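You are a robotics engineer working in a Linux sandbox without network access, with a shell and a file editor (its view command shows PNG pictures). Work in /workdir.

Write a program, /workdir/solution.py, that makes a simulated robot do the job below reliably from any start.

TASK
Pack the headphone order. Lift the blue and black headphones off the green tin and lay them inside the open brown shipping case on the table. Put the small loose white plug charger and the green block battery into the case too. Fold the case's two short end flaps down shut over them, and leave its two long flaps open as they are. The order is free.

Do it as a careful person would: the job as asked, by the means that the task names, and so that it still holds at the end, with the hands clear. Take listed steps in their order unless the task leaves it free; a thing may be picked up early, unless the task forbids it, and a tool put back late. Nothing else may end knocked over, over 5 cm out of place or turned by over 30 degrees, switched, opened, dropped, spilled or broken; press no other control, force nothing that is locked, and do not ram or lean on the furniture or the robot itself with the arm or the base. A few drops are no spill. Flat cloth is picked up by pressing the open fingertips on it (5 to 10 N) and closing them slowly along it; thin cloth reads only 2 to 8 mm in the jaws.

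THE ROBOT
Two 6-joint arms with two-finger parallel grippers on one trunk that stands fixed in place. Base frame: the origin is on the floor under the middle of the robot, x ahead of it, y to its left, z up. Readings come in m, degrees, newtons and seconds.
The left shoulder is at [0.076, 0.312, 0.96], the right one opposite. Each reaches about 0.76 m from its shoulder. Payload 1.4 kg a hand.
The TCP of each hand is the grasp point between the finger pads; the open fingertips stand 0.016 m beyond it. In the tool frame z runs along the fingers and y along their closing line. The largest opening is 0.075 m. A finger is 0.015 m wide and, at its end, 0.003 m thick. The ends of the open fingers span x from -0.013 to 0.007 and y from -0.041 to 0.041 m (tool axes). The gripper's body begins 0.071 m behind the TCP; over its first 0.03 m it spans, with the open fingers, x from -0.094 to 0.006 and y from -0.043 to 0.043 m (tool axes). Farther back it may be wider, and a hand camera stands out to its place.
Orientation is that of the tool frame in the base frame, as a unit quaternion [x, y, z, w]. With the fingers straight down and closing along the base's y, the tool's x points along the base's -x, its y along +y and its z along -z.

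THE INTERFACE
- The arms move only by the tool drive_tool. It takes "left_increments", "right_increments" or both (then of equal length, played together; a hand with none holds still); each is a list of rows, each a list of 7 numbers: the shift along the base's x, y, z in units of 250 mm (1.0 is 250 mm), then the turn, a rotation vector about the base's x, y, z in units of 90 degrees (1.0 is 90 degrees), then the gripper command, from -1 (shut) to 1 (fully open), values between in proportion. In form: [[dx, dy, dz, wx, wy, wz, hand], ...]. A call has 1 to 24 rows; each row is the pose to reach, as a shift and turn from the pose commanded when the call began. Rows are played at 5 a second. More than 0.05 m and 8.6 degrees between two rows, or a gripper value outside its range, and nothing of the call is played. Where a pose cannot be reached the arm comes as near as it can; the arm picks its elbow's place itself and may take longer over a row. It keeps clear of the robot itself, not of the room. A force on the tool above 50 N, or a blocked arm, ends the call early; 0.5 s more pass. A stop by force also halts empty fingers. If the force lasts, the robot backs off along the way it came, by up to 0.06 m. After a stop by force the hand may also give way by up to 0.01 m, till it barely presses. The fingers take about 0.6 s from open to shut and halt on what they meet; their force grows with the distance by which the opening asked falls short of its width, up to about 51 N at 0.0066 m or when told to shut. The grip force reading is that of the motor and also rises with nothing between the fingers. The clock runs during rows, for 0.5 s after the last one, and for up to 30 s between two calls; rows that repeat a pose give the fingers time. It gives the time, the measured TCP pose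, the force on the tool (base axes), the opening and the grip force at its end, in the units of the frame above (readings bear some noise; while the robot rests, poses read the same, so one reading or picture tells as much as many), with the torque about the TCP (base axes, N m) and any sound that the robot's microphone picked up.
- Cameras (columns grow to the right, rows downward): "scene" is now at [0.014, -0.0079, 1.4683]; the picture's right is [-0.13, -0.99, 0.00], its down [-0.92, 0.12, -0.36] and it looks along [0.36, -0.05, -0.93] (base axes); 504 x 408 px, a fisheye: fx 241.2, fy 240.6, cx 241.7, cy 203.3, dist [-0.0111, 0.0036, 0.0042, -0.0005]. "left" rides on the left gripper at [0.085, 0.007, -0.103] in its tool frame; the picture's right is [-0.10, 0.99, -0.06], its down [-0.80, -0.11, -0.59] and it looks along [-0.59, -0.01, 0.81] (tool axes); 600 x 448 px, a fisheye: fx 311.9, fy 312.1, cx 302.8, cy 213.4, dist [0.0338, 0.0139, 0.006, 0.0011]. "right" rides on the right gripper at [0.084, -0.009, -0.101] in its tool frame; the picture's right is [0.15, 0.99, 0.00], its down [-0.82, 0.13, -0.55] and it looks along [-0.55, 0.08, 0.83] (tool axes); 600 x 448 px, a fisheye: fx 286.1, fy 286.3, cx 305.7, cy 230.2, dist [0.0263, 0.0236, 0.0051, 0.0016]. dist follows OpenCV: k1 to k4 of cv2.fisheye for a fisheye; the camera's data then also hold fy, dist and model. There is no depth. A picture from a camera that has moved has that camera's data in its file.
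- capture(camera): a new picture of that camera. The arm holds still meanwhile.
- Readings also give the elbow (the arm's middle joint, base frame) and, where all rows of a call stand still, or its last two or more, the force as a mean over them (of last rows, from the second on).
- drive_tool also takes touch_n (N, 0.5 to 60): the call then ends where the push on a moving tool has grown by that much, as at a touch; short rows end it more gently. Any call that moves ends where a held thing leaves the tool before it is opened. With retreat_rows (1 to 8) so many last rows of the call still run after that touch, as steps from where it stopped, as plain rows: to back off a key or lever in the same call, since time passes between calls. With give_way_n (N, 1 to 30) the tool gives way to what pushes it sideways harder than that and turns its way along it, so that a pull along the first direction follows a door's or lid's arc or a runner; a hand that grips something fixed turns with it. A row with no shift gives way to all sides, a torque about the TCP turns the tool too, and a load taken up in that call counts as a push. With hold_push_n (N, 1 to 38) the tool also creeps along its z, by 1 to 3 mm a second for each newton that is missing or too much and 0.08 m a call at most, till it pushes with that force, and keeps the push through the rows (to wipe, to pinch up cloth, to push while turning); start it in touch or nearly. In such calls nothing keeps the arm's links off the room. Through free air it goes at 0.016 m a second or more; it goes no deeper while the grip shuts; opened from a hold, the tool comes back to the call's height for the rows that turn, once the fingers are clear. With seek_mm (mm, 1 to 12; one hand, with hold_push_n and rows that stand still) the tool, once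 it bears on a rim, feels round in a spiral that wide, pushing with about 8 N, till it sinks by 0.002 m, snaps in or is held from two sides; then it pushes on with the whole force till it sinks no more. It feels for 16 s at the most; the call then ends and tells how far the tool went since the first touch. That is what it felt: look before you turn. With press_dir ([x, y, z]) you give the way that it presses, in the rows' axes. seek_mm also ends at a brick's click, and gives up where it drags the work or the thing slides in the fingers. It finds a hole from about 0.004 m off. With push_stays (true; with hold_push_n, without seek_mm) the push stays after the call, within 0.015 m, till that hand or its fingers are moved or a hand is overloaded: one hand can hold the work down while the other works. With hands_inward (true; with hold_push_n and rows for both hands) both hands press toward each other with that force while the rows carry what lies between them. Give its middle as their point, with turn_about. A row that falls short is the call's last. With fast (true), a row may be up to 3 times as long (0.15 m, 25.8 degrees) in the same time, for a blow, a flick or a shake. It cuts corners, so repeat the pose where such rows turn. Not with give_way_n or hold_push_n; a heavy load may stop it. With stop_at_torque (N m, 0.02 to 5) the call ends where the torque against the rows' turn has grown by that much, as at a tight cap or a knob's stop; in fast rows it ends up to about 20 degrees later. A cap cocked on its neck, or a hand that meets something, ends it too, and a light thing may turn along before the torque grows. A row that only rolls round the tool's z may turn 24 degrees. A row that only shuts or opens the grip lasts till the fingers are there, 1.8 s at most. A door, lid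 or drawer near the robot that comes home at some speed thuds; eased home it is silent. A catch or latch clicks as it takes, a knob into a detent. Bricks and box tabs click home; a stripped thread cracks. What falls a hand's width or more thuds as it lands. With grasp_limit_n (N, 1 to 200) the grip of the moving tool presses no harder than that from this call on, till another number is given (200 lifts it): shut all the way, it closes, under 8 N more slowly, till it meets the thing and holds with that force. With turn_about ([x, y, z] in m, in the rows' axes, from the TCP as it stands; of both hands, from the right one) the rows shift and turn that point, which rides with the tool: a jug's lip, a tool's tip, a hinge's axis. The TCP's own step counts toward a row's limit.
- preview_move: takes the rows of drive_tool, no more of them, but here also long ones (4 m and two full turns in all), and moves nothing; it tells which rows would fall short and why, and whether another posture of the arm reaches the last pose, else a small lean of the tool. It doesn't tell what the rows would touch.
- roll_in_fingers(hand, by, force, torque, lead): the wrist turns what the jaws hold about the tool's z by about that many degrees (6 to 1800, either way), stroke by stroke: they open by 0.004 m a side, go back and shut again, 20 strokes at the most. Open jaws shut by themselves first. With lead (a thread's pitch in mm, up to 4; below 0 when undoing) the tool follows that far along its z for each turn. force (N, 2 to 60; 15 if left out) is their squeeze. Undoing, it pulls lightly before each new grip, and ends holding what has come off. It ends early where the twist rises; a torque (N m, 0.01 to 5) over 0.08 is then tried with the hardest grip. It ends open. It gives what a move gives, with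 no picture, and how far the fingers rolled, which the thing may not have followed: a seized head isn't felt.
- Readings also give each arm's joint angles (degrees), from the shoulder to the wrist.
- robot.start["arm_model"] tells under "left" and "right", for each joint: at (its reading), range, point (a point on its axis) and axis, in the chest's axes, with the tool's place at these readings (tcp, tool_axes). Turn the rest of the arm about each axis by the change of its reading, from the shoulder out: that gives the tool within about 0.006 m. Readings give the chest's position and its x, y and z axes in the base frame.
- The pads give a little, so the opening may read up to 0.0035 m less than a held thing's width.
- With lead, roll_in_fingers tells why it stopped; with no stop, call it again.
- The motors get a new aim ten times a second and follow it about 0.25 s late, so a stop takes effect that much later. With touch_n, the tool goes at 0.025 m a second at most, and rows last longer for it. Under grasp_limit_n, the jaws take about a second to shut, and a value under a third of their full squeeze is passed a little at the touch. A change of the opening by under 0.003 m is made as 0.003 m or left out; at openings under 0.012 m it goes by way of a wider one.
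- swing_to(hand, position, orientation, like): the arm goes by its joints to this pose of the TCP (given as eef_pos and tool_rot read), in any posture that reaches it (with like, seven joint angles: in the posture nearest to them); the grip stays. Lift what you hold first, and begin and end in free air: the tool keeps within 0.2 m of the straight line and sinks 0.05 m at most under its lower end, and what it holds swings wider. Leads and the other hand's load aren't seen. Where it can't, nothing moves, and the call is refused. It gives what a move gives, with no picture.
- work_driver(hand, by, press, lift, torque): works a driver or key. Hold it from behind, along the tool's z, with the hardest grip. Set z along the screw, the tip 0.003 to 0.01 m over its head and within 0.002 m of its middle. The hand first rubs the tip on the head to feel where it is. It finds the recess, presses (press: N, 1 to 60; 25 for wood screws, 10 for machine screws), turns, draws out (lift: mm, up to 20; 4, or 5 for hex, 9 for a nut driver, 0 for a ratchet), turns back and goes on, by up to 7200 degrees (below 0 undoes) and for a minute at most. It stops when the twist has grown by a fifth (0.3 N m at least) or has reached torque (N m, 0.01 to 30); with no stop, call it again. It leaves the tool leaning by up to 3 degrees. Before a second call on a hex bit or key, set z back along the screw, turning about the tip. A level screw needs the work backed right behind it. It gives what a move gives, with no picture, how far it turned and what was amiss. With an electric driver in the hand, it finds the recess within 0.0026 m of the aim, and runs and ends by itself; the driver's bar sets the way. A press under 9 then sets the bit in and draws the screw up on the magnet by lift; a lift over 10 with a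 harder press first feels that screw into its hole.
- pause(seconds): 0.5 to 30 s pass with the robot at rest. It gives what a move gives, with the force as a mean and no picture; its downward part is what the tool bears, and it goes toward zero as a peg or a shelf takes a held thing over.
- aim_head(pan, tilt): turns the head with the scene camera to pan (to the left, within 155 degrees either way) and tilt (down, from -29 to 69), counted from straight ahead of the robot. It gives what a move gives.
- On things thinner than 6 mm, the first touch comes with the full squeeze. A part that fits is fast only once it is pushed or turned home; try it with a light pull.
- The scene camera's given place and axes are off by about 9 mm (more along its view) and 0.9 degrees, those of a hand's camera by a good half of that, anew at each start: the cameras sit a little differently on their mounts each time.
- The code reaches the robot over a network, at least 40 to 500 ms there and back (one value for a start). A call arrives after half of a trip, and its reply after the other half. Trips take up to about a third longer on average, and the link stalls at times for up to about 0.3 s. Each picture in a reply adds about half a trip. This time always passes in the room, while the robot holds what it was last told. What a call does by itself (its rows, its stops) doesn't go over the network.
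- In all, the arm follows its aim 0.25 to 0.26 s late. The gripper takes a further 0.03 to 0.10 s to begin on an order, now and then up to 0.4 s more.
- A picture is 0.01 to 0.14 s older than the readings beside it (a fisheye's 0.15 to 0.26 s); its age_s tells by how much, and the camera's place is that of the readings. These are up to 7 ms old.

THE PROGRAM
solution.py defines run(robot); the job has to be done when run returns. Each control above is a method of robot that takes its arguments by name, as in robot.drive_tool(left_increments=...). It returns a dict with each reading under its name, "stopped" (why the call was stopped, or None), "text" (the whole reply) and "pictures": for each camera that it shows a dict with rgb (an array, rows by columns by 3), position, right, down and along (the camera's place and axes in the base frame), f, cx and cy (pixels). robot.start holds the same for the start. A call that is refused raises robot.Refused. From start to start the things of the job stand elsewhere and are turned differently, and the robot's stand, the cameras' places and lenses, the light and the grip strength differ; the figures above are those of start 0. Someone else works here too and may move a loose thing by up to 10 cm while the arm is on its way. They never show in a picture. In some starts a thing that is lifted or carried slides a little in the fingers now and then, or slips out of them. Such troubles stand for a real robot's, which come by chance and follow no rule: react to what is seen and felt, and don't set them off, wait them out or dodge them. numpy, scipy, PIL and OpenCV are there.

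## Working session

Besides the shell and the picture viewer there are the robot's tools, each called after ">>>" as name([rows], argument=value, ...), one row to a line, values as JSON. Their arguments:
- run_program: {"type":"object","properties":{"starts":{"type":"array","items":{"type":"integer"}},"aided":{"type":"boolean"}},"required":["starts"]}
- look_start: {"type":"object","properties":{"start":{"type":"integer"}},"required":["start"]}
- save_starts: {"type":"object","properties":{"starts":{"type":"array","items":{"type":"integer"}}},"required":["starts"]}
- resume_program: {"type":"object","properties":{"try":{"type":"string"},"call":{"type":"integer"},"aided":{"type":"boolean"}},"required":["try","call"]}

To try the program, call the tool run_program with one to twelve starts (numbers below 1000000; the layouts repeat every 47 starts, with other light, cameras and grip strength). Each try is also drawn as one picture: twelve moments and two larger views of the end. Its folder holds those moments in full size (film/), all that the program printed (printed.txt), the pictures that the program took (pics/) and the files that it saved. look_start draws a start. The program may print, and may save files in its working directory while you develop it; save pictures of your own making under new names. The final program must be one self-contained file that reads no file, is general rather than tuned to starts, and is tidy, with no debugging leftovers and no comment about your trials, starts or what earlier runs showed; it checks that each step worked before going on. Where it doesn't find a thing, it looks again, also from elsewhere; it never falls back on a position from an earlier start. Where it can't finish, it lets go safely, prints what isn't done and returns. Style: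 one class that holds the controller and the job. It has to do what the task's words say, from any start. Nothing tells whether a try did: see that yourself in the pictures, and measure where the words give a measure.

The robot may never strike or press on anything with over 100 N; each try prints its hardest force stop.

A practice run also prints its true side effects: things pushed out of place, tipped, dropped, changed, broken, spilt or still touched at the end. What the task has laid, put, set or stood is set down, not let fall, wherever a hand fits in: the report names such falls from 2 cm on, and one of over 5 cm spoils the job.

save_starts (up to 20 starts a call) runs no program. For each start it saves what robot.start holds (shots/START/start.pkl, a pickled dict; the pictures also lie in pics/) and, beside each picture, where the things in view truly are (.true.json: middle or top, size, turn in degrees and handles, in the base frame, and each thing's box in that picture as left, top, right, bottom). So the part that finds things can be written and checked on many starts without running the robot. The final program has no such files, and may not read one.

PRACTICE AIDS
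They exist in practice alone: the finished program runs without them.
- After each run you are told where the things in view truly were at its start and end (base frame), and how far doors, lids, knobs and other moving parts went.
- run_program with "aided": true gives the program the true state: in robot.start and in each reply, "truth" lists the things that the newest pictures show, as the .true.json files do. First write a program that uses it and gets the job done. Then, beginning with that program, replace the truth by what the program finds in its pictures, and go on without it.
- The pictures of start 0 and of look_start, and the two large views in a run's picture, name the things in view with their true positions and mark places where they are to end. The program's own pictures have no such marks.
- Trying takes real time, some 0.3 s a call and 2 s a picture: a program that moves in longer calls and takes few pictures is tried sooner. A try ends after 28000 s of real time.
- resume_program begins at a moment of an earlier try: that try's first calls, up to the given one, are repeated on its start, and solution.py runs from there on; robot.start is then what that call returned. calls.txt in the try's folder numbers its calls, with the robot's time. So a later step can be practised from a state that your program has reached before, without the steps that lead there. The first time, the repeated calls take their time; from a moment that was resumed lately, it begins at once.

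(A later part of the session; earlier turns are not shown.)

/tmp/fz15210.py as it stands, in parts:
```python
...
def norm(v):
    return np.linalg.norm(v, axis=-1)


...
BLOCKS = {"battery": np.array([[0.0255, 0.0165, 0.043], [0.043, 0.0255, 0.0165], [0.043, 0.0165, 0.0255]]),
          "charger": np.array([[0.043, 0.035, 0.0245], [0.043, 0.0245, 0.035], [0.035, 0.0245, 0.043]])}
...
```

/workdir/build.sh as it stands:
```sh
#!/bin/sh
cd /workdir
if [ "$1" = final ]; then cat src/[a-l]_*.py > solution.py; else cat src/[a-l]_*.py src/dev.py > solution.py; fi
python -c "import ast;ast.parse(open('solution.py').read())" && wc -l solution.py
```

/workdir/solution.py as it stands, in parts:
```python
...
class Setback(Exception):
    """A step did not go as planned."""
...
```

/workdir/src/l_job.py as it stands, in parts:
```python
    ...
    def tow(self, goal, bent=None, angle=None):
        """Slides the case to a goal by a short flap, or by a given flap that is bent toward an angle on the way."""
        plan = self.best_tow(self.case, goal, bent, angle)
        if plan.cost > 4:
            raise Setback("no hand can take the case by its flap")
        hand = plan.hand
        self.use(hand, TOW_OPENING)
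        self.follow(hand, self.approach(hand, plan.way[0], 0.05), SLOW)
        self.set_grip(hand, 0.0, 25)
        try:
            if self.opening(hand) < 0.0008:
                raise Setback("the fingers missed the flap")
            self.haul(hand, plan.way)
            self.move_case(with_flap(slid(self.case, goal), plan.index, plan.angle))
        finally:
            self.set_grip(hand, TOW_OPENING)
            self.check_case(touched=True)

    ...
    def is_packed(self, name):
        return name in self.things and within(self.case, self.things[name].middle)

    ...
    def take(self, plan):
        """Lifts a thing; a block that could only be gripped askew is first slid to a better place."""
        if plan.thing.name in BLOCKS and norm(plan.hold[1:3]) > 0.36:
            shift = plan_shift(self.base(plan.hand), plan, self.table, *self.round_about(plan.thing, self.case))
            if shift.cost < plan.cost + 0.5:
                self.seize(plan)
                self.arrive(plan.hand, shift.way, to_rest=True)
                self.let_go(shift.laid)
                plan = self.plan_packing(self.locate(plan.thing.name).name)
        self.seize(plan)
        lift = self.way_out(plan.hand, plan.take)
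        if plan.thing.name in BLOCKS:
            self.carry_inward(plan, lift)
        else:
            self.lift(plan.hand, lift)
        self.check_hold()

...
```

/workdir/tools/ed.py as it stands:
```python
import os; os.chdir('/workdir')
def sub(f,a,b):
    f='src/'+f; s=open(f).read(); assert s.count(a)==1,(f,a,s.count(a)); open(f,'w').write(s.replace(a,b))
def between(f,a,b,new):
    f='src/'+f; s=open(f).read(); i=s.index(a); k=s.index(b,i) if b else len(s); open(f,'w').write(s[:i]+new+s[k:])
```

```bash
cat /tmp/bash_jobs.1000/68d62ca7cc66/stdout
```

```text
2143 solution.py
139
96 L44 Not done: folding the far flap. | no hand can take the case by its flap. [stiff, stiff, stiff, stiff] gap14 55s
135 L46 Not done: packing the charger, folding the flaps. | the battery cannot be seen where expected. the charger cannot be seen where expected. the charger cannot be got at. blocked. [move batt out gap156, move char out gap58, block] gap17 44s
145 L29 ok [slip batt in gap70, slip char in gap14, HIT-28 pack>take>arrive, HIT-12 pack>take>let_go>let_go>back_off>lift] gap-28 42s
162 L30 Not done: packing the headphones, folding the flaps. fallen{headphones} | blocked. left the tool. the headphones cannot be got at. [block, block, move char out gap150, slip head out gap210] gap5 44s
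```

```bash
cd /workdir; python - <<'EOF'
exec(open('/workdir/tools/ed.py').read())
sub('l_job.py','''        if plan.thing.name in BLOCKS and norm(plan.hold[1:3]) > 0.36:
''','''        if plan.thing.name in BLOCKS and norm(plan.hold[1:3]) > 0.36 and not self.is_packed(plan.thing.name):
''')
EOF
cd tools; V="tow bring_within_reach stroke best_tow" timeout 560 python fuzz.py "[96]" 2>&1 | sed 's/array(\[\], dtype=float64)//g; s/array//g; s/  */ /g' | cut -c1-130 | head -48
```

```text
best_tow [([0.545, 0.196, 0.8 , 2.91 ]), ([0.529, 0.239, 0.8 , 2.594])] [] -> 0.0014374069645976962
best_tow [([0.545, 0.196, 0.8 , 2.91 ]), ([0.529, 0.239, 0.8 , 2.594]), , ] [] -> 0.0014374069645976962
tow [([0.529, 0.239, 0.8 , 2.594])] [] -> None
bring_within_reach [] [] -> True
stroke [2] [] -> True
best_tow [([0.512, 0.249, 0.8 , 2.594]), ([0.545, 0.196, 0.8 , 2.91 ]), 2, ] [] -> 4.859906211887909
best_tow [([0.524, 0.073, 0.8 , 3.387]), ([0.524, 0.073, 0.8 , 3.387]), 2, ] [] -> 8.982006811427613
best_tow [([0.49 , 0.113, 0.8 , 2.438]), ([0.49 , 0.113, 0.8 , 2.438]), 2, ] [] -> 3.6759706088797417
best_tow [([0.511, 0.33 , 0.8 , 3.309]), ([0.511, 0.33 , 0.8 , 3.309]), 2, ] [] -> 72.7438405962481
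best_tow [([0.477, 0.187, 0.8 , 3.405]), ([0.477, 0.187, 0.8 , 3.405]), 2, ] [] -> 15.537625132493114
best_tow [([0.537, 0.177, 0.8 , 2.924]), ([0.537, 0.177, 0.8 , 2.924]), 2, ] [] -> 18.58744714028538
best_tow [([0.538, 0.252, 0.8 , 3.35 ]), ([0.538, 0.252, 0.8 , 3.35 ]), 2, ] [] -> 65.86676122318775
best_tow [([0.461, 0.106, 0.8 , 2.997]), ([0.461, 0.106, 0.8 , 2.997]), 2, ] [] -> 6.864967873650332
best_tow [([0.466, 0.191, 0.8 , 2.771]), ([0.466, 0.191, 0.8 , 2.771]), 2, ] [] -> 4.827336844833826
best_tow [([0.523, 0.171, 0.8 , 2.41 ]), ([0.523, 0.171, 0.8 , 2.41 ]), 2, ] [] -> 4.679287976295239
best_tow [([0.479, 0.276, 0.8 , 3.179]), ([0.479, 0.276, 0.8 , 3.179]), 2, ] [] -> 33.17803085468294
best_tow [([0.532, 0.303, 0.8 , 2.813]), ([0.532, 0.303, 0.8 , 2.813]), 2, ] [] -> 17.481445700721938
best_tow [([0.523, 0.098, 0.8 , 2.928]), ([0.523, 0.098, 0.8 , 2.928]), 2, ] [] -> 7.886552208389694
best_tow [([0.535, 0.163, 0.8 , 3.372]), ([0.535, 0.163, 0.8 , 3.372]), 2, ] [] -> 19.125732460952168
best_tow [([0.504, 0.217, 0.8 , 3.073]), ([0.504, 0.217, 0.8 , 3.073]), 2, ] [] -> 66.39532747131496
best_tow [([0.475, 0.285, 0.8 , 2.743]), ([0.475, 0.285, 0.8 , 2.743]), 2, ] [] -> 5.2462050001316785
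best_tow [([0.493, 0.116, 0.8 , 3.324]), ([0.493, 0.116, 0.8 , 3.324]), 2, ] [] -> 13.696041737930093
best_tow [([0.542, 0.254, 0.8 , 2.925]), ([0.542, 0.254, 0.8 , 2.925]), 2, ] [] -> 66.1388157483344
best_tow [([0.475, 0.326, 0.8 , 3.045]), ([0.475, 0.326, 0.8 , 3.045]), 2, ] [] -> 27.957978472856464
best_tow [([0.512, 0.249, 0.8 , 2.594]), ([0.512, 0.249, 0.8 , 2.594]), 2, ] [] -> 4.968911254469523
bring_within_reach [] [] -> False
best_tow [([0.512, 0.249, 0.8 , 2.594]), ([0.512, 0.249, 0.8 , 2.594]), 2, ] [] -> 4.968911254469523
stroke [2] [] -> True
best_tow [([0.495, 0.26 , 0.8 , 2.594]), ([0.545, 0.196, 0.8 , 2.91 ]), 2, ] [] -> 4.754459258417284
best_tow [([0.524, 0.073, 0.8 , 3.387]), ([0.524, 0.073, 0.8 , 3.387]), 2, ] [] -> 9.05114724821069
best_tow [([0.49 , 0.113, 0.8 , 2.438]), ([0.49 , 0.113, 0.8 , 2.438]), 2, ] [] -> 3.7560940791039443
best_tow [([0.538, 0.198, 0.8 , 3.405]), ([0.538, 0.198, 0.8 , 3.405]), 2, ] [] -> 26.181793237768638
best_tow [([0.511, 0.33 , 0.8 , 3.309]), ([0.511, 0.33 , 0.8 , 3.309]), 2, ] [] -> 72.96095128521308
best_tow [([0.467, 0.17 , 0.8 , 3.057]), ([0.467, 0.17 , 0.8 , 3.057]), 2, ] [] -> 7.838698681880274
best_tow [([0.476, 0.256, 0.8 , 3.255]), ([0.476, 0.256, 0.8 , 3.255]), 2, ] [] -> 26.60455277047595
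best_tow [([0.532, 0.184, 0.8 , 2.687]), ([0.532, 0.184, 0.8 , 2.687]), 2, ] [] -> 5.352734825266909
best_tow [([0.46 , 0.082, 0.8 , 3.092]), ([0.46 , 0.082, 0.8 , 3.092]), 2, ] [] -> 7.213368287304216
best_tow [([0.532, 0.134, 0.8 , 3.056]), ([0.532, 0.134, 0.8 , 3.056]), 2, ] [] -> 66.42037303364992
best_tow [([0.546, 0.242, 0.8 , 2.949]), ([0.546, 0.242, 0.8 , 2.949]), 2, ] [] -> 67.51590026123606
best_tow [([0.532, 0.303, 0.8 , 2.813]), ([0.532, 0.303, 0.8 , 2.813]), 2, ] [] -> 17.538267862144913
best_tow [([0.473, 0.173, 0.8 , 2.573]), ([0.473, 0.173, 0.8 , 2.573]), 2, ] [] -> 4.66749476343227
best_tow [([0.535, 0.273, 0.8 , 3.324]), ([0.535, 0.273, 0.8 , 3.324]), 2, ] [] -> 67.04530584554077
best_tow [([0.483, 0.303, 0.8 , 3.004]), ([0.483, 0.303, 0.8 , 3.004]), 2, ] [] -> 29.305318768682277
best_tow [([0.485, 0.12 , 0.8 , 3.332]), ([0.485, 0.12 , 0.8 , 3.332]), 2, ] [] -> 13.174016086938185
best_tow [([0.473, 0.127, 0.8 , 2.821]), ([0.473, 0.127, 0.8 , 2.821]), 2, ] [] -> 5.122779033472042
best_tow [([0.475, 0.218, 0.8 , 2.795]), ([0.475, 0.218, 0.8 , 2.795]), 2, ] [] -> 5.253752698047866
best_tow [([0.474, 0.199, 0.8 , 3.382]), ([0.474, 0.199, 0.8 , 3.382]), 2, ] [] -> 15.693087672180116
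best_tow [([0.495, 0.26 , 0.8 , 2.594]), ([0.495, 0.26 , 0.8 , 2.594]), 2, ] [] -> 4.6490898198152895
```

```bash
cd /workdir; python - <<'EOF'
exec(open('/workdir/tools/ed.py').read())
sub('l_job.py','''        if plan.cost > 4:
            raise Setback("no hand''','''        if plan.cost > 6:
            raise Setback("no hand''')
EOF
grep -c "not self.is_packed(plan.thing.name)" src/l_job.py; ./build.sh final; awk 'length>120' solution.py; cp solution.py final_v4.py; cd tools; (timeout 280 python fuzz.py "[96]" & timeout 280 python fuzz.py "[145]"; wait) 2>&1 | cut -c1-300
```

```text
1
2143 solution.py
145 L29 ok ['slip batt in gap70', 'slip char in gap14'] gap-3 46s
96 L44 ok ['stiff', 'stiff'] gap14 47s
```

>>> run_program(starts=[230,231,232,233,234,235])

```text
start 230: the program ran to its end; ended at 585 s after 272 calls; force stops 0; side effects: none; picture: runs/050_start230/film.png
truly, at the start (base frame, m): headphones middle [0.58, 0.327, 0.88], turned -83.0 degrees; case top [0.569, -0.056, 0.797], turned 9.0 degrees; empty shipping case middle [0.569, -0.056, 0.846], turned 9.0 degrees; block battery middle [0.38, -0.269, 0.817], turned -169.0 degrees; empty shipping case right flap middle [0.746, -0.027, 0.954], turned to 30.0 degrees (shut -90.0, open 60.0); empty shipping case left flap middle [0.382, -0.087, 0.946], turned to 42.7 degrees (shut -90.0, open 60.0); biscuit tin lid middle [0.579, 0.327, 0.839], turned -83.0 degrees; biscuit tin middle [0.579, 0.327, 0.817], turned -83.0 degrees; empty shipping case front flap middle [0.595, -0.215, 0.948], turned to 45.1 degrees (shut -90.0, open 60.0); music player middle [0.656, 0.644, 0.799], turned -1.0 degrees; pine board middle [0.448, 0.864, 0.802], turned -91.0 degrees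; black speaker middle [0.782, 0.445, 0.818], turned -76.0 degrees; empty shipping case back flap middle [0.543, 0.103, 0.948], turned to 45.1 degrees (shut -90.0, open 60.0)
truly, at the end (base frame, m): headphones middle [0.623, -0.062, 0.833], turned -91.0 degrees; case top [0.566, -0.048, 0.797], turned 11.0 degrees; plug charger middle [0.489, 0.001, 0.81], turned -89.0 degrees; empty shipping case middle [0.566, -0.048, 0.846], turned 11.0 degrees; block battery middle [0.618, -0.055, 0.822], turned -164.0 degrees; empty shipping case right flap middle [0.653, -0.032, 0.902], turned to -90.0 degrees (shut -90.0, open 60.0); empty shipping case left flap middle [0.478, -0.065, 0.902], turned to -90.0 degrees (shut -90.0, open 60.0)
truly, parts that move: empty shipping case right flap turns from -90 (shut) to 60 (open) degrees: 30 at the start, -90 to 30.3 on the way, -90 at the end; empty shipping case left flap turns from -90 (shut) to 60 (open) degrees: 42.7 at the start, -90 to 42.8 on the way, -90 at the end; empty shipping case front flap turns from -90 (shut) to 60 (open) degrees: 45.1 at the start, 45.1 to 46.2 on the way, 46.2 at the end; empty shipping case back flap turns from -90 (shut) to 60 (open) degrees: 45.1 at the start, 45.1 to 46.2 on the way, 46.2 at the end; music player minus button slides from 0 (shut) to 1 (open) mm: -0 at the start, -0 to -0 on the way, -0 at the end; music player plus button slides from 0 (shut) to 1 (open) mm: -0 at the start, -0 to -0 on the way, -0 at the end; music player play button slides from 0 (shut) to 1 (open) mm: -0 at the start, -0 to -0 on the way, -0 at the end; sound meter hold button slides from 0 (shut) to 1 (open) mm: -0 at the start, -0 to -0 on the way, -0 at the end
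The order is packed and the end flaps are shut.

start 231: the program ran to its end; ended at 519 s after 226 calls; force stops 0; side effects: none; picture: runs/050_start231/film.png
truly, at the start (base frame, m): headphones middle [0.562, 0.278, 0.788], turned -106.0 degrees; case top [0.501, -0.034, 0.712], turned -3.0 degrees; plug charger middle [0.537, -0.331, 0.719], turned 102.0 degrees; empty shipping case middle [0.501, -0.034, 0.757], turned -3.0 degrees; block battery middle [0.386, -0.32, 0.729], turned 92.0 degrees; empty shipping case right flap middle [0.671, -0.043, 0.849], turned to 39.4 degrees (shut -90.0, open 60.0); empty shipping case left flap middle [0.341, -0.025, 0.855], turned to 27.4 degrees (shut -90.0, open 60.0); empty shipping case front flap middle [0.493, -0.18, 0.849], turned to 45.1 degrees (shut -90.0, open 60.0); empty shipping case back flap middle [0.51, 0.113, 0.849], turned to 45.1 degrees (shut -90.0, open 60.0); biscuit tin lid middle [0.562, 0.279, 0.75], turned -106.0 degrees; biscuit tin middle [0.562, 0.279, 0.73], turned -106.0 degrees
truly, at the end (base frame, m): headphones middle [0.511, -0.021, 0.745], turned -24.0 degrees; case top [0.507, -0.041, 0.712], turned -4.0 degrees; plug charger middle [0.478, -0.094, 0.724], turned 44.0 degrees; empty shipping case middle [0.507, -0.041, 0.757], turned -4.0 degrees; block battery middle [0.511, -0.045, 0.735], turned 151.0 degrees; empty shipping case right flap middle [0.588, -0.046, 0.807], turned to -90.0 degrees (shut -90.0, open 60.0); empty shipping case left flap middle [0.426, -0.035, 0.807], turned to -90.0 degrees (shut -90.0, open 60.0)
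truly, parts that move: empty shipping case right flap turns from -90 (shut) to 60 (open) degrees: 39.4 at the start, -90 to 39.4 on the way, -90 at the end; empty shipping case left flap turns from -90 (shut) to 60 (open) degrees: 27.4 at the start, -90 to 27.5 on the way, -90 at the end; empty shipping case front flap turns from -90 (shut) to 60 (open) degrees: 45.1 at the start, 45.1 to 46.2 on the way, 46.2 at the end; empty shipping case back flap turns from -90 (shut) to 60 (open) degrees: 45.1 at the start, 45.1 to 46.1 on the way, 46.1 at the end; sound meter power button slides from 0 (shut) to 1 (open) mm: -0 at the start, -0 to -0 on the way, -0 at the end; sound meter hold button slides from 0 (shut) to 1 (open) mm: -0 at the start, -0 to -0 on the way, -0 at the end; music player minus button slides from 0 (shut) to 1 (open) mm: -0 at the start, -0 to -0 on the way, -0 at the end; music player plus button slides from 0 (shut) to 1 (open) mm: -0 at the start, -0 to -0 on the way, -0 at the end
The order is packed and the end flaps are shut.

start 232: the program ran to its end; ended at 591 s after 267 calls; force stops 0; side effects: none; picture: runs/050_start232/film.png
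truly, at the start (base frame, m): headphones middle [0.635, 0.593, 0.899], turned -83.0 degrees; case top [0.545, 0.196, 0.806], turned 167.0 degrees; plug charger middle [0.455, -0.032, 0.813], turned 156.0 degrees; empty shipping case middle [0.545, 0.196, 0.861], turned 167.0 degrees; block battery middle [0.376, -0.035, 0.825], turned -137.0 degrees; empty shipping case right flap middle [0.355, 0.241, 0.985], turned to 23.9 degrees (shut -90.0, open 60.0); empty shipping case left flap middle [0.724, 0.154, 0.988], turned to 15.0 degrees (shut -90.0, open 60.0); empty shipping case back flap middle [0.503, 0.019, 0.975], turned to 45.3 degrees (shut -90.0, open 60.0); empty shipping case front flap middle [0.587, 0.373, 0.975], turned to 45.3 degrees (shut -90.0, open 60.0); biscuit tin lid middle [0.634, 0.593, 0.852], turned -83.0 degrees; biscuit tin middle [0.634, 0.593, 0.828], turned -83.0 degrees
truly, at the end (base frame, m): headphones middle [0.587, 0.167, 0.847], turned -158.0 degrees; case top [0.544, 0.191, 0.806], turned 165.0 degrees; plug charger middle [0.544, 0.27, 0.819], turned -119.0 degrees; empty shipping case middle [0.544, 0.191, 0.861], turned 165.0 degrees; block battery middle [0.558, 0.196, 0.831], turned -103.0 degrees; empty shipping case right flap middle [0.447, 0.216, 0.923], turned to -90.0 degrees (shut -90.0, open 60.0); empty shipping case left flap middle [0.641, 0.166, 0.923], turned to -90.0 degrees (shut -90.0, open 60.0)
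truly, parts that move: empty shipping case right flap turns from -90 (shut) to 60 (open) degrees: 23.9 at the start, -90 to 25.1 on the way, -90 at the end; empty shipping case left flap turns from -90 (shut) to 60 (open) degrees: 15 at the start, -90 to 15.2 on the way, -90 at the end; empty shipping case back flap turns from -90 (shut) to 60 (open) degrees: 45.3 at the start, 45.3 to 47.1 on the way, 47.1 at the end; empty shipping case front flap turns from -90 (shut) to 60 (open) degrees: 45.3 at the start, 45.3 to 47.5 on the way, 47.5 at the end
The order is packed and the end flaps are shut.

start 233: the program ran to its end; ended at 468 s after 214 calls; force stops 0; side effects: none; picture: runs/050_start233/film.png
truly, at the start (base frame, m): headphones middle [0.591, 0.259, 0.791], turned -108.0 degrees; case top [0.552, -0.059, 0.715], turned -53.0 degrees; plug charger middle [0.451, -0.314, 0.72], turned -96.0 degrees; empty shipping case middle [0.552, -0.059, 0.76], turned -53.0 degrees; block battery middle [0.387, -0.292, 0.732], turned 109.0 degrees; empty shipping case right flap middle [0.646, -0.181, 0.862], turned to 18.8 degrees (shut -90.0, open 60.0); empty shipping case left flap middle [0.447, 0.078, 0.852], turned to 40.9 degrees (shut -90.0, open 60.0); empty shipping case front flap middle [0.435, -0.148, 0.853], turned to 45.0 degrees (shut -90.0, open 60.0); biscuit tin lid middle [0.59, 0.259, 0.752], turned -108.0 degrees; biscuit tin middle [0.59, 0.259, 0.733], turned -108.0 degrees
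truly, at the end (base frame, m): headphones middle [0.563, -0.08, 0.748], turned -41.0 degrees; case top [0.556, -0.058, 0.715], turned -53.0 degrees; plug charger middle [0.543, -0.088, 0.725], turned 132.0 degrees; empty shipping case middle [0.556, -0.058, 0.76], turned -53.0 degrees; block battery middle [0.558, -0.043, 0.737], turned -163.0 degrees; empty shipping case right flap middle [0.605, -0.123, 0.81], turned to -90.0 degrees (shut -90.0, open 60.0); empty shipping case left flap middle [0.506, 0.007, 0.81], turned to -90.0 degrees (shut -90.0, open 60.0)
truly, parts that move: empty shipping case right flap turns from -90 (shut) to 60 (open) degrees: 18.8 at the start, -90 to 18.9 on the way, -90 at the end; empty shipping case left flap turns from -90 (shut) to 60 (open) degrees: 40.9 at the start, -90 to 41.1 on the way, -90 at the end; empty shipping case front flap turns from -90 (shut) to 60 (open) degrees: 45 at the start, 45 to 45.6 on the way, 45.6 at the end; empty shipping case back flap turns from -90 (shut) to 60 (open) degrees: 45 at the start, 45 to 45.5 on the way, 45.5 at the end; sound meter hold button slides from 0 (shut) to 1 (open) mm: -0 at the start, -0 to -0 on the way, -0 at the end; spray bottle trigger turns from 0 (shut) to 20 (open) degrees: -0 at the start, -0 to -0 on the way, -0 at the end; music player minus button slides from 0 (shut) to 1 (open) mm: -0 at the start, -0 to -0 on the way, -0 at the end; music player plus button slides from 0 (shut) to 1 (open) mm: -0 at the start, -0 to -0 on the way, -0 at the end
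The order is packed and the end flaps are shut.

start 234: the program ran to its end; ended at 731 s after 371 calls; force stops 0; side effects: none; picture: runs/050_start234/film.png
truly, at the start (base frame, m): headphones middle [0.358, 0.708, 0.909], turned -69.0 degrees; case top [0.553, 0.367, 0.817], turned -114.0 degrees; plug charger middle [0.741, 0.193, 0.822], turned 115.0 degrees; empty shipping case middle [0.553, 0.367, 0.871], turned -114.0 degrees; block battery middle [0.633, 0.125, 0.836], turned 160.0 degrees; empty shipping case right flap middle [0.479, 0.199, 0.995], turned to 16.7 degrees (shut -90.0, open 60.0); empty shipping case left flap middle [0.633, 0.55, 0.988], turned to 31.8 degrees (shut -90.0, open 60.0); empty shipping case front flap middle [0.389, 0.439, 0.984], turned to 45.0 degrees (shut -90.0, open 60.0); empty shipping case back flap middle [0.716, 0.295, 0.983], turned to 45.2 degrees (shut -90.0, open 60.0); biscuit tin lid middle [0.357, 0.708, 0.862], turned -69.0 degrees; biscuit tin middle [0.357, 0.708, 0.838], turned -69.0 degrees; granite tile middle [0.869, 0.52, 0.819], turned -69.0 degrees
truly, at the end (base frame, m): headphones middle [0.542, 0.41, 0.856], turned 27.0 degrees; plug charger middle [0.546, 0.438, 0.829], turned -116.0 degrees; empty shipping case middle [0.549, 0.369, 0.871], turned -113.0 degrees; block battery middle [0.592, 0.274, 0.842], turned 64.0 degrees; empty shipping case right flap middle [0.511, 0.278, 0.932], turned to -90.0 degrees (shut -90.0, open 60.0); empty shipping case left flap middle [0.588, 0.46, 0.932], turned to -90.0 degrees (shut -90.0, open 60.0); empty shipping case front flap middle [0.384, 0.439, 0.982], turned to 46.4 degrees (shut -90.0, open 60.0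)
truly, parts that move: empty shipping case right flap turns from -90 (shut) to 60 (open) degrees: 16.7 at the start, -90 to 24.6 on the way, -90 at the end; empty shipping case left flap turns from -90 (shut) to 60 (open) degrees: 31.8 at the start, -90 to 36.4 on the way, -90 at the end; empty shipping case front flap turns from -90 (shut) to 60 (open) degrees: 45 at the start, 45 to 46.4 on the way, 46.4 at the end; empty shipping case back flap turns from -90 (shut) to 60 (open) degrees: 45.2 at the start, 45.2 to 48.4 on the way, 48.4 at the end; sound meter hold button slides from 0 (shut) to 1 (open) mm: -0 at the start, -0 to -0 on the way, -0 at the end; black speaker card slot slides from 0 (shut) to 0 (open) mm: 0 at the start, 0 to 0 on the way, 0 at the end; sound meter power button slides from 0 (shut) to 1 (open) mm: -0 at the start, -0 to -0 on the way, -0 at the end; music player minus button slides from 0 (shut) to 1 (open) mm: -0 at the start, -0 to -0 on the way, -0 at the end
The order is packed and the end flaps are shut.

start 235: the program ran to its end; ended at 538 s after 280 calls; force stops 0; side effects: none; picture: runs/050_start235/film.png
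truly, at the start (base frame, m): headphones middle [0.554, 0.328, 0.797], turned -75.0 degrees; case top [0.593, 0.051, 0.719], turned -8.0 degrees; plug charger middle [0.513, -0.238, 0.725], turned 0.0 degrees; empty shipping case middle [0.593, 0.051, 0.765], turned -8.0 degrees; block battery middle [0.507, -0.188, 0.736], turned 132.0 degrees; empty shipping case right flap middle [0.778, 0.025, 0.847], turned to 57.2 degrees (shut -90.0, open 60.0); empty shipping case left flap middle [0.438, 0.073, 0.87], turned to 18.1 degrees (shut -90.0, open 60.0); empty shipping case front flap middle [0.572, -0.099, 0.86], turned to 45.0 degrees (shut -90.0, open 60.0); biscuit tin lid middle [0.554, 0.327, 0.758], turned -75.0 degrees
truly, at the end (base frame, m): headphones middle [0.631, 0.045, 0.753], turned -42.0 degrees; plug charger middle [0.599, 0.01, 0.731], turned 139.0 degrees; empty shipping case middle [0.586, 0.051, 0.765], turned -9.0 degrees; block battery middle [0.61, 0.079, 0.732], turned -48.0 degrees; empty shipping case right flap middle [0.668, 0.038, 0.817], turned to -90.0 degrees (shut -90.0, open 60.0); empty shipping case left flap middle [0.503, 0.065, 0.817], turned to -90.0 degrees (shut -90.0, open 60.0)
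truly, parts that move: empty shipping case right flap turns from -90 (shut) to 60 (open) degrees: 57.2 at the start, -90 to 59.8 on the way, -90 at the end; empty shipping case left flap turns from -90 (shut) to 60 (open) degrees: 18.1 at the start, -90 to 20.2 on the way, -90 at the end; empty shipping case front flap turns from -90 (shut) to 60 (open) degrees: 45 at the start, 45 to 46.2 on the way, 46.2 at the end; empty shipping case back flap turns from -90 (shut) to 60 (open) degrees: 45.1 at the start, 45.1 to 46.6 on the way, 46.6 at the end; music player minus button slides from 0 (shut) to 1 (open) mm: -0 at the start, -0 to -0 on the way, -0 at the end; music player plus button slides from 0 (shut) to 1 (open) mm: -0 at the start, -0 to -0 on the way, -0 at the end; music player play button slides from 0 (shut) to 1 (open) mm: -0 at the start, -0 to -0 on the way, -0 at the end; spray bottle trigger turns from 0 (shut) to 20 (open) degrees: -0 at the start, -0 to -0 on the way, -0 at the end
Setback: stopped in row 16 (right hand): the held thing left the tool; the commanded pose is now the measured one.
The order is packed and the end flaps are shut.
```

```bash
cd /workdir && cmp solution.py final_v4.py && echo same && wc -l solution.py && awk 'length>120' solution.py | wc -l && python -c "import ast;ast.parse(open('solution.py').read())"
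```

```text
same
2143 solution.py
0
```

>>> run_program(starts=[236,237,238,239,240,241])

```text
start 236: the program ran to its end; ended at 537 s after 239 calls; force stops 0; side effects: none; picture: runs/051_start236/film.png
truly, at the start (base frame, m): headphones middle [0.572, 0.305, 0.906], turned -105.0 degrees; case top [0.562, -0.044, 0.822], turned -105.0 degrees; plug charger middle [0.367, -0.266, 0.83], turned -99.0 degrees; empty shipping case middle [0.562, -0.044, 0.872], turned -105.0 degrees; block battery middle [0.47, -0.359, 0.842], turned 21.0 degrees; empty shipping case right flap middle [0.511, -0.236, 0.962], turned to 54.5 degrees (shut -90.0, open 60.0); empty shipping case left flap middle [0.611, 0.137, 0.975], turned to 37.9 degrees (shut -90.0, open 60.0); biscuit tin lid middle [0.572, 0.305, 0.864], turned -105.0 degrees; biscuit tin middle [0.572, 0.305, 0.842], turned -105.0 degrees; empty shipping case front flap middle [0.405, -0.002, 0.974], turned to 45.1 degrees (shut -90.0, open 60.0)
truly, at the end (base frame, m): headphones middle [0.565, -0.091, 0.858], turned -146.0 degrees; case top [0.563, -0.045, 0.822], turned -105.0 degrees; empty shipping case middle [0.563, -0.045, 0.872], turned -105.0 degrees; empty shipping case right flap middle [0.54, -0.132, 0.927], turned to -90.0 degrees (shut -90.0, open 60.0); empty shipping case left flap middle [0.587, 0.042, 0.927], turned to -90.0 degrees (shut -90.0, open 60.0)
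truly, parts that move: empty shipping case right flap turns from -90 (shut) to 60 (open) degrees: 54.5 at the start, -90 to 54.5 on the way, -90 at the end; empty shipping case left flap turns from -90 (shut) to 60 (open) degrees: 37.9 at the start, -90 to 37.9 on the way, -90 at the end; empty shipping case front flap turns from -90 (shut) to 60 (open) degrees: 45.1 at the start, 45.1 to 45.6 on the way, 45.6 at the end; empty shipping case back flap turns from -90 (shut) to 60 (open) degrees: 45.1 at the start, 45.1 to 45.6 on the way, 45.6 at the end; sound meter hold button slides from 0 (shut) to 1 (open) mm: -0 at the start, -0 to -0 on the way, -0 at the end; music player minus button slides from 0 (shut) to 1 (open) mm: -0 at the start, -0 to -0 on the way, -0 at the end; music player plus button slides from 0 (shut) to 1 (open) mm: -0 at the start, -0 to -0 on the way, -0 at the end; music player play button slides from 0 (shut) to 1 (open) mm: -0 at the start, -0 to -0 on the way, -0 at the end
Setback: stopped in row 12 (right hand): the held thing left the tool; the commanded pose is now the measured one.
The order is packed and the end flaps are shut.

start 237: the program ran to its end; ended at 393 s after 190 calls; force stops 0; side effects: none; picture: runs/051_start237/film.png
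truly, at the start (base frame, m): headphones middle [0.568, 0.329, 0.784], turned -96.0 degrees; case top [0.588, 0.062, 0.71], turned -35.0 degrees; plug charger middle [0.585, -0.201, 0.717], turned -154.0 degrees; empty shipping case middle [0.588, 0.062, 0.754], turned -35.0 degrees; block battery middle [0.435, -0.228, 0.728], turned 59.0 degrees; empty shipping case right flap middle [0.73, -0.039, 0.836], turned to 51.8 degrees (shut -90.0, open 60.0); empty shipping case left flap middle [0.472, 0.145, 0.855], turned to 11.7 degrees (shut -90.0, open 60.0); empty shipping case front flap middle [0.505, -0.055, 0.844], turned to 45.1 degrees (shut -90.0, open 60.0); biscuit tin lid middle [0.567, 0.329, 0.747], turned -96.0 degrees
truly, at the end (base frame, m): headphones middle [0.612, 0.064, 0.742], turned -34.0 degrees; case top [0.592, 0.065, 0.71], turned -34.0 degrees; plug charger middle [0.613, 0.056, 0.722], turned -59.0 degrees; empty shipping case middle [0.592, 0.065, 0.754], turned -34.0 degrees; block battery middle [0.578, 0.022, 0.733], turned 10.0 degrees; empty shipping case right flap middle [0.658, 0.022, 0.803], turned to -90.0 degrees (shut -90.0, open 60.0); empty shipping case left flap middle [0.526, 0.109, 0.803], turned to -90.0 degrees (shut -90.0, open 60.0)
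truly, parts that move: empty shipping case right flap turns from -90 (shut) to 60 (open) degrees: 51.8 at the start, -90 to 51.9 on the way, -90 at the end; empty shipping case left flap turns from -90 (shut) to 60 (open) degrees: 11.7 at the start, -90 to 11.8 on the way, -90 at the end; empty shipping case front flap turns from -90 (shut) to 60 (open) degrees: 45.1 at the start, 45.1 to 45.6 on the way, 45.6 at the end; empty shipping case back flap turns from -90 (shut) to 60 (open) degrees: 45 at the start, 45 to 45.2 on the way, 45.2 at the end; music player minus button slides from 0 (shut) to 1 (open) mm: -0 at the start, -0 to -0 on the way, -0 at the end; music player plus button slides from 0 (shut) to 1 (open) mm: -0 at the start, -0 to -0 on the way, -0 at the end; music player play button slides from 0 (shut) to 1 (open) mm: -0 at the start, -0 to -0 on the way, -0 at the end; spray bottle trigger turns from 0 (shut) to 20 (open) degrees: -0 at the start, -0 to -0 on the way, -0 at the end
The order is packed and the end flaps are shut.

start 238: the program ran to its end; ended at 479 s after 227 calls; force stops 0; side effects: none; picture: runs/051_start238/film.png
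truly, at the start (base frame, m): headphones middle [0.511, 0.427, 0.89], turned -73.0 degrees; case top [0.428, 0.074, 0.802], turned 102.0 degrees; plug charger middle [0.448, -0.187, 0.809], turned -147.0 degrees; empty shipping case middle [0.428, 0.074, 0.854], turned 102.0 degrees; block battery middle [0.319, -0.146, 0.821], turned -169.0 degrees; empty shipping case right flap middle [0.389, 0.252, 0.972], turned to 22.8 degrees (shut -90.0, open 60.0); empty shipping case left flap middle [0.468, -0.114, 0.967], turned to 32.6 degrees (shut -90.0, open 60.0); biscuit tin lid middle [0.511, 0.427, 0.846], turned -73.0 degrees; biscuit tin middle [0.511, 0.427, 0.823], turned -73.0 degrees; empty shipping case back flap middle [0.26, 0.037, 0.962], turned to 45.2 degrees (shut -90.0, open 60.0); empty shipping case front flap middle [0.595, 0.11, 0.962], turned to 45.2 degrees (shut -90.0, open 60.0); music player minus button middle [0.557, 0.716, 0.812], slid to -0.0 (shut 0.0, open 0.001)
truly, at the end (base frame, m): headphones middle [0.444, 0.039, 0.84], turned -112.0 degrees; case top [0.428, 0.074, 0.802], turned 102.0 degrees; plug charger middle [0.449, 0.031, 0.815], turned 140.0 degrees; empty shipping case middle [0.428, 0.074, 0.854], turned 102.0 degrees; block battery middle [0.377, 0.067, 0.828], turned -135.0 degrees; empty shipping case right flap middle [0.408, 0.166, 0.913], turned to -90.0 degrees (shut -90.0, open 60.0); empty shipping case left flap middle [0.448, -0.019, 0.913], turned to -90.0 degrees (shut -90.0, open 60.0)
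truly, parts that move: empty shipping case right flap turns from -90 (shut) to 60 (open) degrees: 22.8 at the start, -90 to 22.9 on the way, -90 at the end; empty shipping case left flap turns from -90 (shut) to 60 (open) degrees: 32.6 at the start, -90 to 32.6 on the way, -90 at the end; empty shipping case back flap turns from -90 (shut) to 60 (open) degrees: 45.2 at the start, 45.2 to 45.6 on the way, 45.6 at the end; empty shipping case front flap turns from -90 (shut) to 60 (open) degrees: 45.2 at the start, 45.2 to 45.6 on the way, 45.6 at the end; music player minus button slides from 0 (shut) to 1 (open) mm: -0 at the start, -0 to -0 on the way, -0 at the end; music player plus button slides from 0 (shut) to 1 (open) mm: -0 at the start, -0 to -0 on the way, -0 at the end; music player play button slides from 0 (shut) to 1 (open) mm: -0 at the start, -0 to -0 on the way, -0 at the end; sound meter power button slides from 0 (shut) to 1 (open) mm: -0 at the start, -0 to -0 on the way, -0 at the end
The order is packed and the end flaps are shut.

start 239: the program ran to its end; ended at 521 s after 223 calls; force stops 0; side effects: none; picture: runs/051_start239/film.png
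truly, at the start (base frame, m): headphones middle [0.412, 0.197, 0.818], turned -67.0 degrees; case top [0.523, -0.042, 0.74], turned 34.0 degrees; plug charger middle [0.66, -0.243, 0.747], turned -79.0 degrees; empty shipping case middle [0.523, -0.042, 0.786], turned 34.0 degrees; block battery middle [0.564, -0.281, 0.758], turned -34.0 degrees; empty shipping case right flap middle [0.671, 0.058, 0.879], turned to 42.9 degrees (shut -90.0, open 60.0); empty shipping case left flap middle [0.379, -0.14, 0.882], turned to 38.8 degrees (shut -90.0, open 60.0); biscuit tin lid middle [0.411, 0.197, 0.779], turned -67.0 degrees; biscuit tin middle [0.411, 0.197, 0.758], turned -67.0 degrees; audio lead speaker plug middle [0.45, 0.423, 0.77], turned -127.0 degrees; black speaker middle [0.477, 0.403, 0.759], turned -36.0 degrees; empty shipping case back flap middle [0.438, 0.084, 0.882], turned to 45.0 degrees (shut -90.0, open 60.0); music player minus button middle [0.279, 0.438, 0.749], slid to -0.0 (shut 0.0, open 0.001); music player plus button middle [0.299, 0.454, 0.749], slid to -0.0 (shut 0.0, open 0.001); music player play button middle [0.277, 0.46, 0.749], slid to -0.0 (shut 0.0, open 0.001); music player middle [0.27, 0.47, 0.742], turned 39.0 degrees
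truly, at the end (base frame, m): headphones middle [0.549, -0.026, 0.774], turned -8.0 degrees; case top [0.523, -0.042, 0.74], turned 34.0 degrees; plug charger middle [0.549, -0.045, 0.752], turned -114.0 degrees; empty shipping case middle [0.523, -0.042, 0.786], turned 34.0 degrees; block battery middle [0.56, 0.007, 0.763], turned -26.0 degrees; empty shipping case right flap middle [0.593, 0.005, 0.838], turned to -90.0 degrees (shut -90.0, open 60.0); empty shipping case left flap middle [0.454, -0.089, 0.838], turned to -90.0 degrees (shut -90.0, open 60.0)
truly, parts that move: empty shipping case right flap turns from -90 (shut) to 60 (open) degrees: 42.9 at the start, -90 to 43 on the way, -90 at the end; empty shipping case left flap turns from -90 (shut) to 60 (open) degrees: 38.8 at the start, -90 to 39.1 on the way, -90 at the end; empty shipping case back flap turns from -90 (shut) to 60 (open) degrees: 45 at the start, 45 to 45.7 on the way, 45.7 at the end; music player minus button slides from 0 (shut) to 1 (open) mm: -0 at the start, -0 to -0 on the way, -0 at the end; music player plus button slides from 0 (shut) to 1 (open) mm: -0 at the start, -0 to -0 on the way, -0 at the end; music player play button slides from 0 (shut) to 1 (open) mm: -0 at the start, -0 to -0 on the way, -0 at the end; empty shipping case front flap turns from -90 (shut) to 60 (open) degrees: 45.1 at the start, 45.1 to 45.8 on the way, 45.8 at the end; sound meter hold button slides from 0 (shut) to 1 (open) mm: -0 at the start, -0 to -0 on the way, -0 at the end
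The order is packed and the end flaps are shut.

start 240: the program ran to its end; ended at 501 s after 247 calls; force stops 0; side effects: none; picture: runs/051_start240/film.png
truly, at the start (base frame, m): headphones middle [0.614, 0.122, 0.907], turned -82.0 degrees; case top [0.584, -0.188, 0.817], turned -164.0 degrees; empty shipping case middle [0.584, -0.188, 0.87], turned -164.0 degrees; block battery middle [0.488, -0.621, 0.837], turned 141.0 degrees; empty shipping case right flap middle [0.377, -0.246, 0.969], turned to 53.7 degrees (shut -90.0, open 60.0); empty shipping case left flap middle [0.775, -0.135, 0.985], turned to 33.5 degrees (shut -90.0, open 60.0); empty shipping case front flap middle [0.537, -0.018, 0.981], turned to 45.1 degrees (shut -90.0, open 60.0); empty shipping case back flap middle [0.631, -0.358, 0.981], turned to 45.1 degrees (shut -90.0, open 60.0); music player minus button middle [0.647, 0.381, 0.827], slid to -0.0 (shut 0.0, open 0.002); biscuit tin lid middle [0.613, 0.122, 0.862], turned -82.0 degrees; biscuit tin middle [0.613, 0.122, 0.838], turned -82.0 degrees; music player middle [0.658, 0.417, 0.818], turned 6.0 degrees; pine board middle [0.414, 0.619, 0.821], turned -84.0 degrees; audio lead speaker plug middle [0.8, 0.263, 0.851], turned -159.0 degrees; audio lead middle [0.693, 0.565, 0.817]; black speaker middle [0.814, 0.227, 0.838], turned -69.0 degrees
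truly, at the end (base frame, m): headphones middle [0.625, -0.138, 0.856], turned -32.0 degrees; plug charger middle [0.641, -0.133, 0.83], turned -135.0 degrees; empty shipping case middle [0.595, -0.182, 0.87], turned -164.0 degrees; empty shipping case right flap middle [0.501, -0.208, 0.931], turned to -90.0 degrees (shut -90.0, open 60.0); empty shipping case left flap middle [0.688, -0.156, 0.931], turned to -90.0 degrees (shut -90.0, open 60.0)
truly, parts that move: empty shipping case right flap turns from -90 (shut) to 60 (open) degrees: 53.7 at the start, -90 to 53.8 on the way, -90 at the end; empty shipping case left flap turns from -90 (shut) to 60 (open) degrees: 33.5 at the start, -90 to 33.7 on the way, -90 at the end; empty shipping case front flap turns from -90 (shut) to 60 (open) degrees: 45.1 at the start, 45.1 to 46.1 on the way, 46.1 at the end; empty shipping case back flap turns from -90 (shut) to 60 (open) degrees: 45.1 at the start, 45.1 to 46.2 on the way, 46.2 at the end; music player minus button slides from 0 (shut) to 2 (open) mm: -0 at the start, -0 to -0 on the way, -0 at the end; music player play button slides from 0 (shut) to 2 (open) mm: -0 at the start, -0 to -0 on the way, -0 at the end; music player plus button slides from 0 (shut) to 2 (open) mm: -0 at the start, -0 to -0 on the way, -0 at the end; sound meter hold button slides from 0 (shut) to 2 (open) mm: -0 at the start, -0 to -0 on the way, -0 at the end
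The order is packed and the end flaps are shut.

start 241: the program ran to its end; ended at 421 s after 202 calls; force stops 0; side effects: none; picture: runs/051_start241/film.png
truly, at the start (base frame, m): headphones middle [0.611, 0.332, 0.828], turned -104.0 degrees; case top [0.598, 0.04, 0.747], turned 123.0 degrees; plug charger middle [0.461, -0.18, 0.753], turned 169.0 degrees; empty shipping case middle [0.598, 0.04, 0.795], turned 123.0 degrees; block battery middle [0.435, -0.289, 0.764], turned 97.0 degrees; empty shipping case right flap middle [0.495, 0.199, 0.887], turned to 48.4 degrees (shut -90.0, open 60.0); empty shipping case left flap middle [0.682, -0.091, 0.906], turned to 9.7 degrees (shut -90.0, open 60.0); empty shipping case back flap middle [0.465, -0.046, 0.894], turned to 45.0 degrees (shut -90.0, open 60.0); pine board middle [0.461, 0.841, 0.751], turned -89.0 degrees; biscuit tin lid middle [0.61, 0.332, 0.787], turned -104.0 degrees; biscuit tin middle [0.61, 0.332, 0.766], turned -104.0 degrees; music player middle [0.663, 0.642, 0.748], turned 1.0 degrees
truly, at the end (base frame, m): headphones middle [0.609, 0.055, 0.782], turned -10.0 degrees; case top [0.598, 0.04, 0.747], turned 123.0 degrees; plug charger middle [0.603, -0.05, 0.759], turned 116.0 degrees; empty shipping case middle [0.598, 0.04, 0.795], turned 123.0 degrees; block battery middle [0.611, 0.021, 0.77], turned -132.0 degrees; empty shipping case right flap middle [0.551, 0.113, 0.849], turned to -90.0 degrees (shut -90.0, open 60.0); empty shipping case left flap middle [0.645, -0.033, 0.849], turned to -90.0 degrees (shut -90.0, open 60.0)
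truly, parts that move: empty shipping case right flap turns from -90 (shut) to 60 (open) degrees: 48.4 at the start, -90 to 48.7 on the way, -90 at the end; empty shipping case left flap turns from -90 (shut) to 60 (open) degrees: 9.7 at the start, -90 to 9.7 on the way, -90 at the end; empty shipping case back flap turns from -90 (shut) to 60 (open) degrees: 45 at the start, 45 to 45.6 on the way, 45.6 at the end; empty shipping case front flap turns from -90 (shut) to 60 (open) degrees: 45.1 at the start, 45.1 to 45.7 on the way, 45.7 at the end; black speaker card slot slides from 0 (shut) to 0 (open) mm: 0 at the start, 0 to 0 on the way, 0 at the end; music player minus button slides from 0 (shut) to 1 (open) mm: -0 at the start, -0 to -0 on the way, -0 at the end; music player plus button slides from 0 (shut) to 1 (open) mm: -0 at the start, -0 to -0 on the way, -0 at the end; music player play button slides from 0 (shut) to 1 (open) mm: -0 at the start, -0 to -0 on the way, -0 at the end
The order is packed and the end flaps are shut.
```

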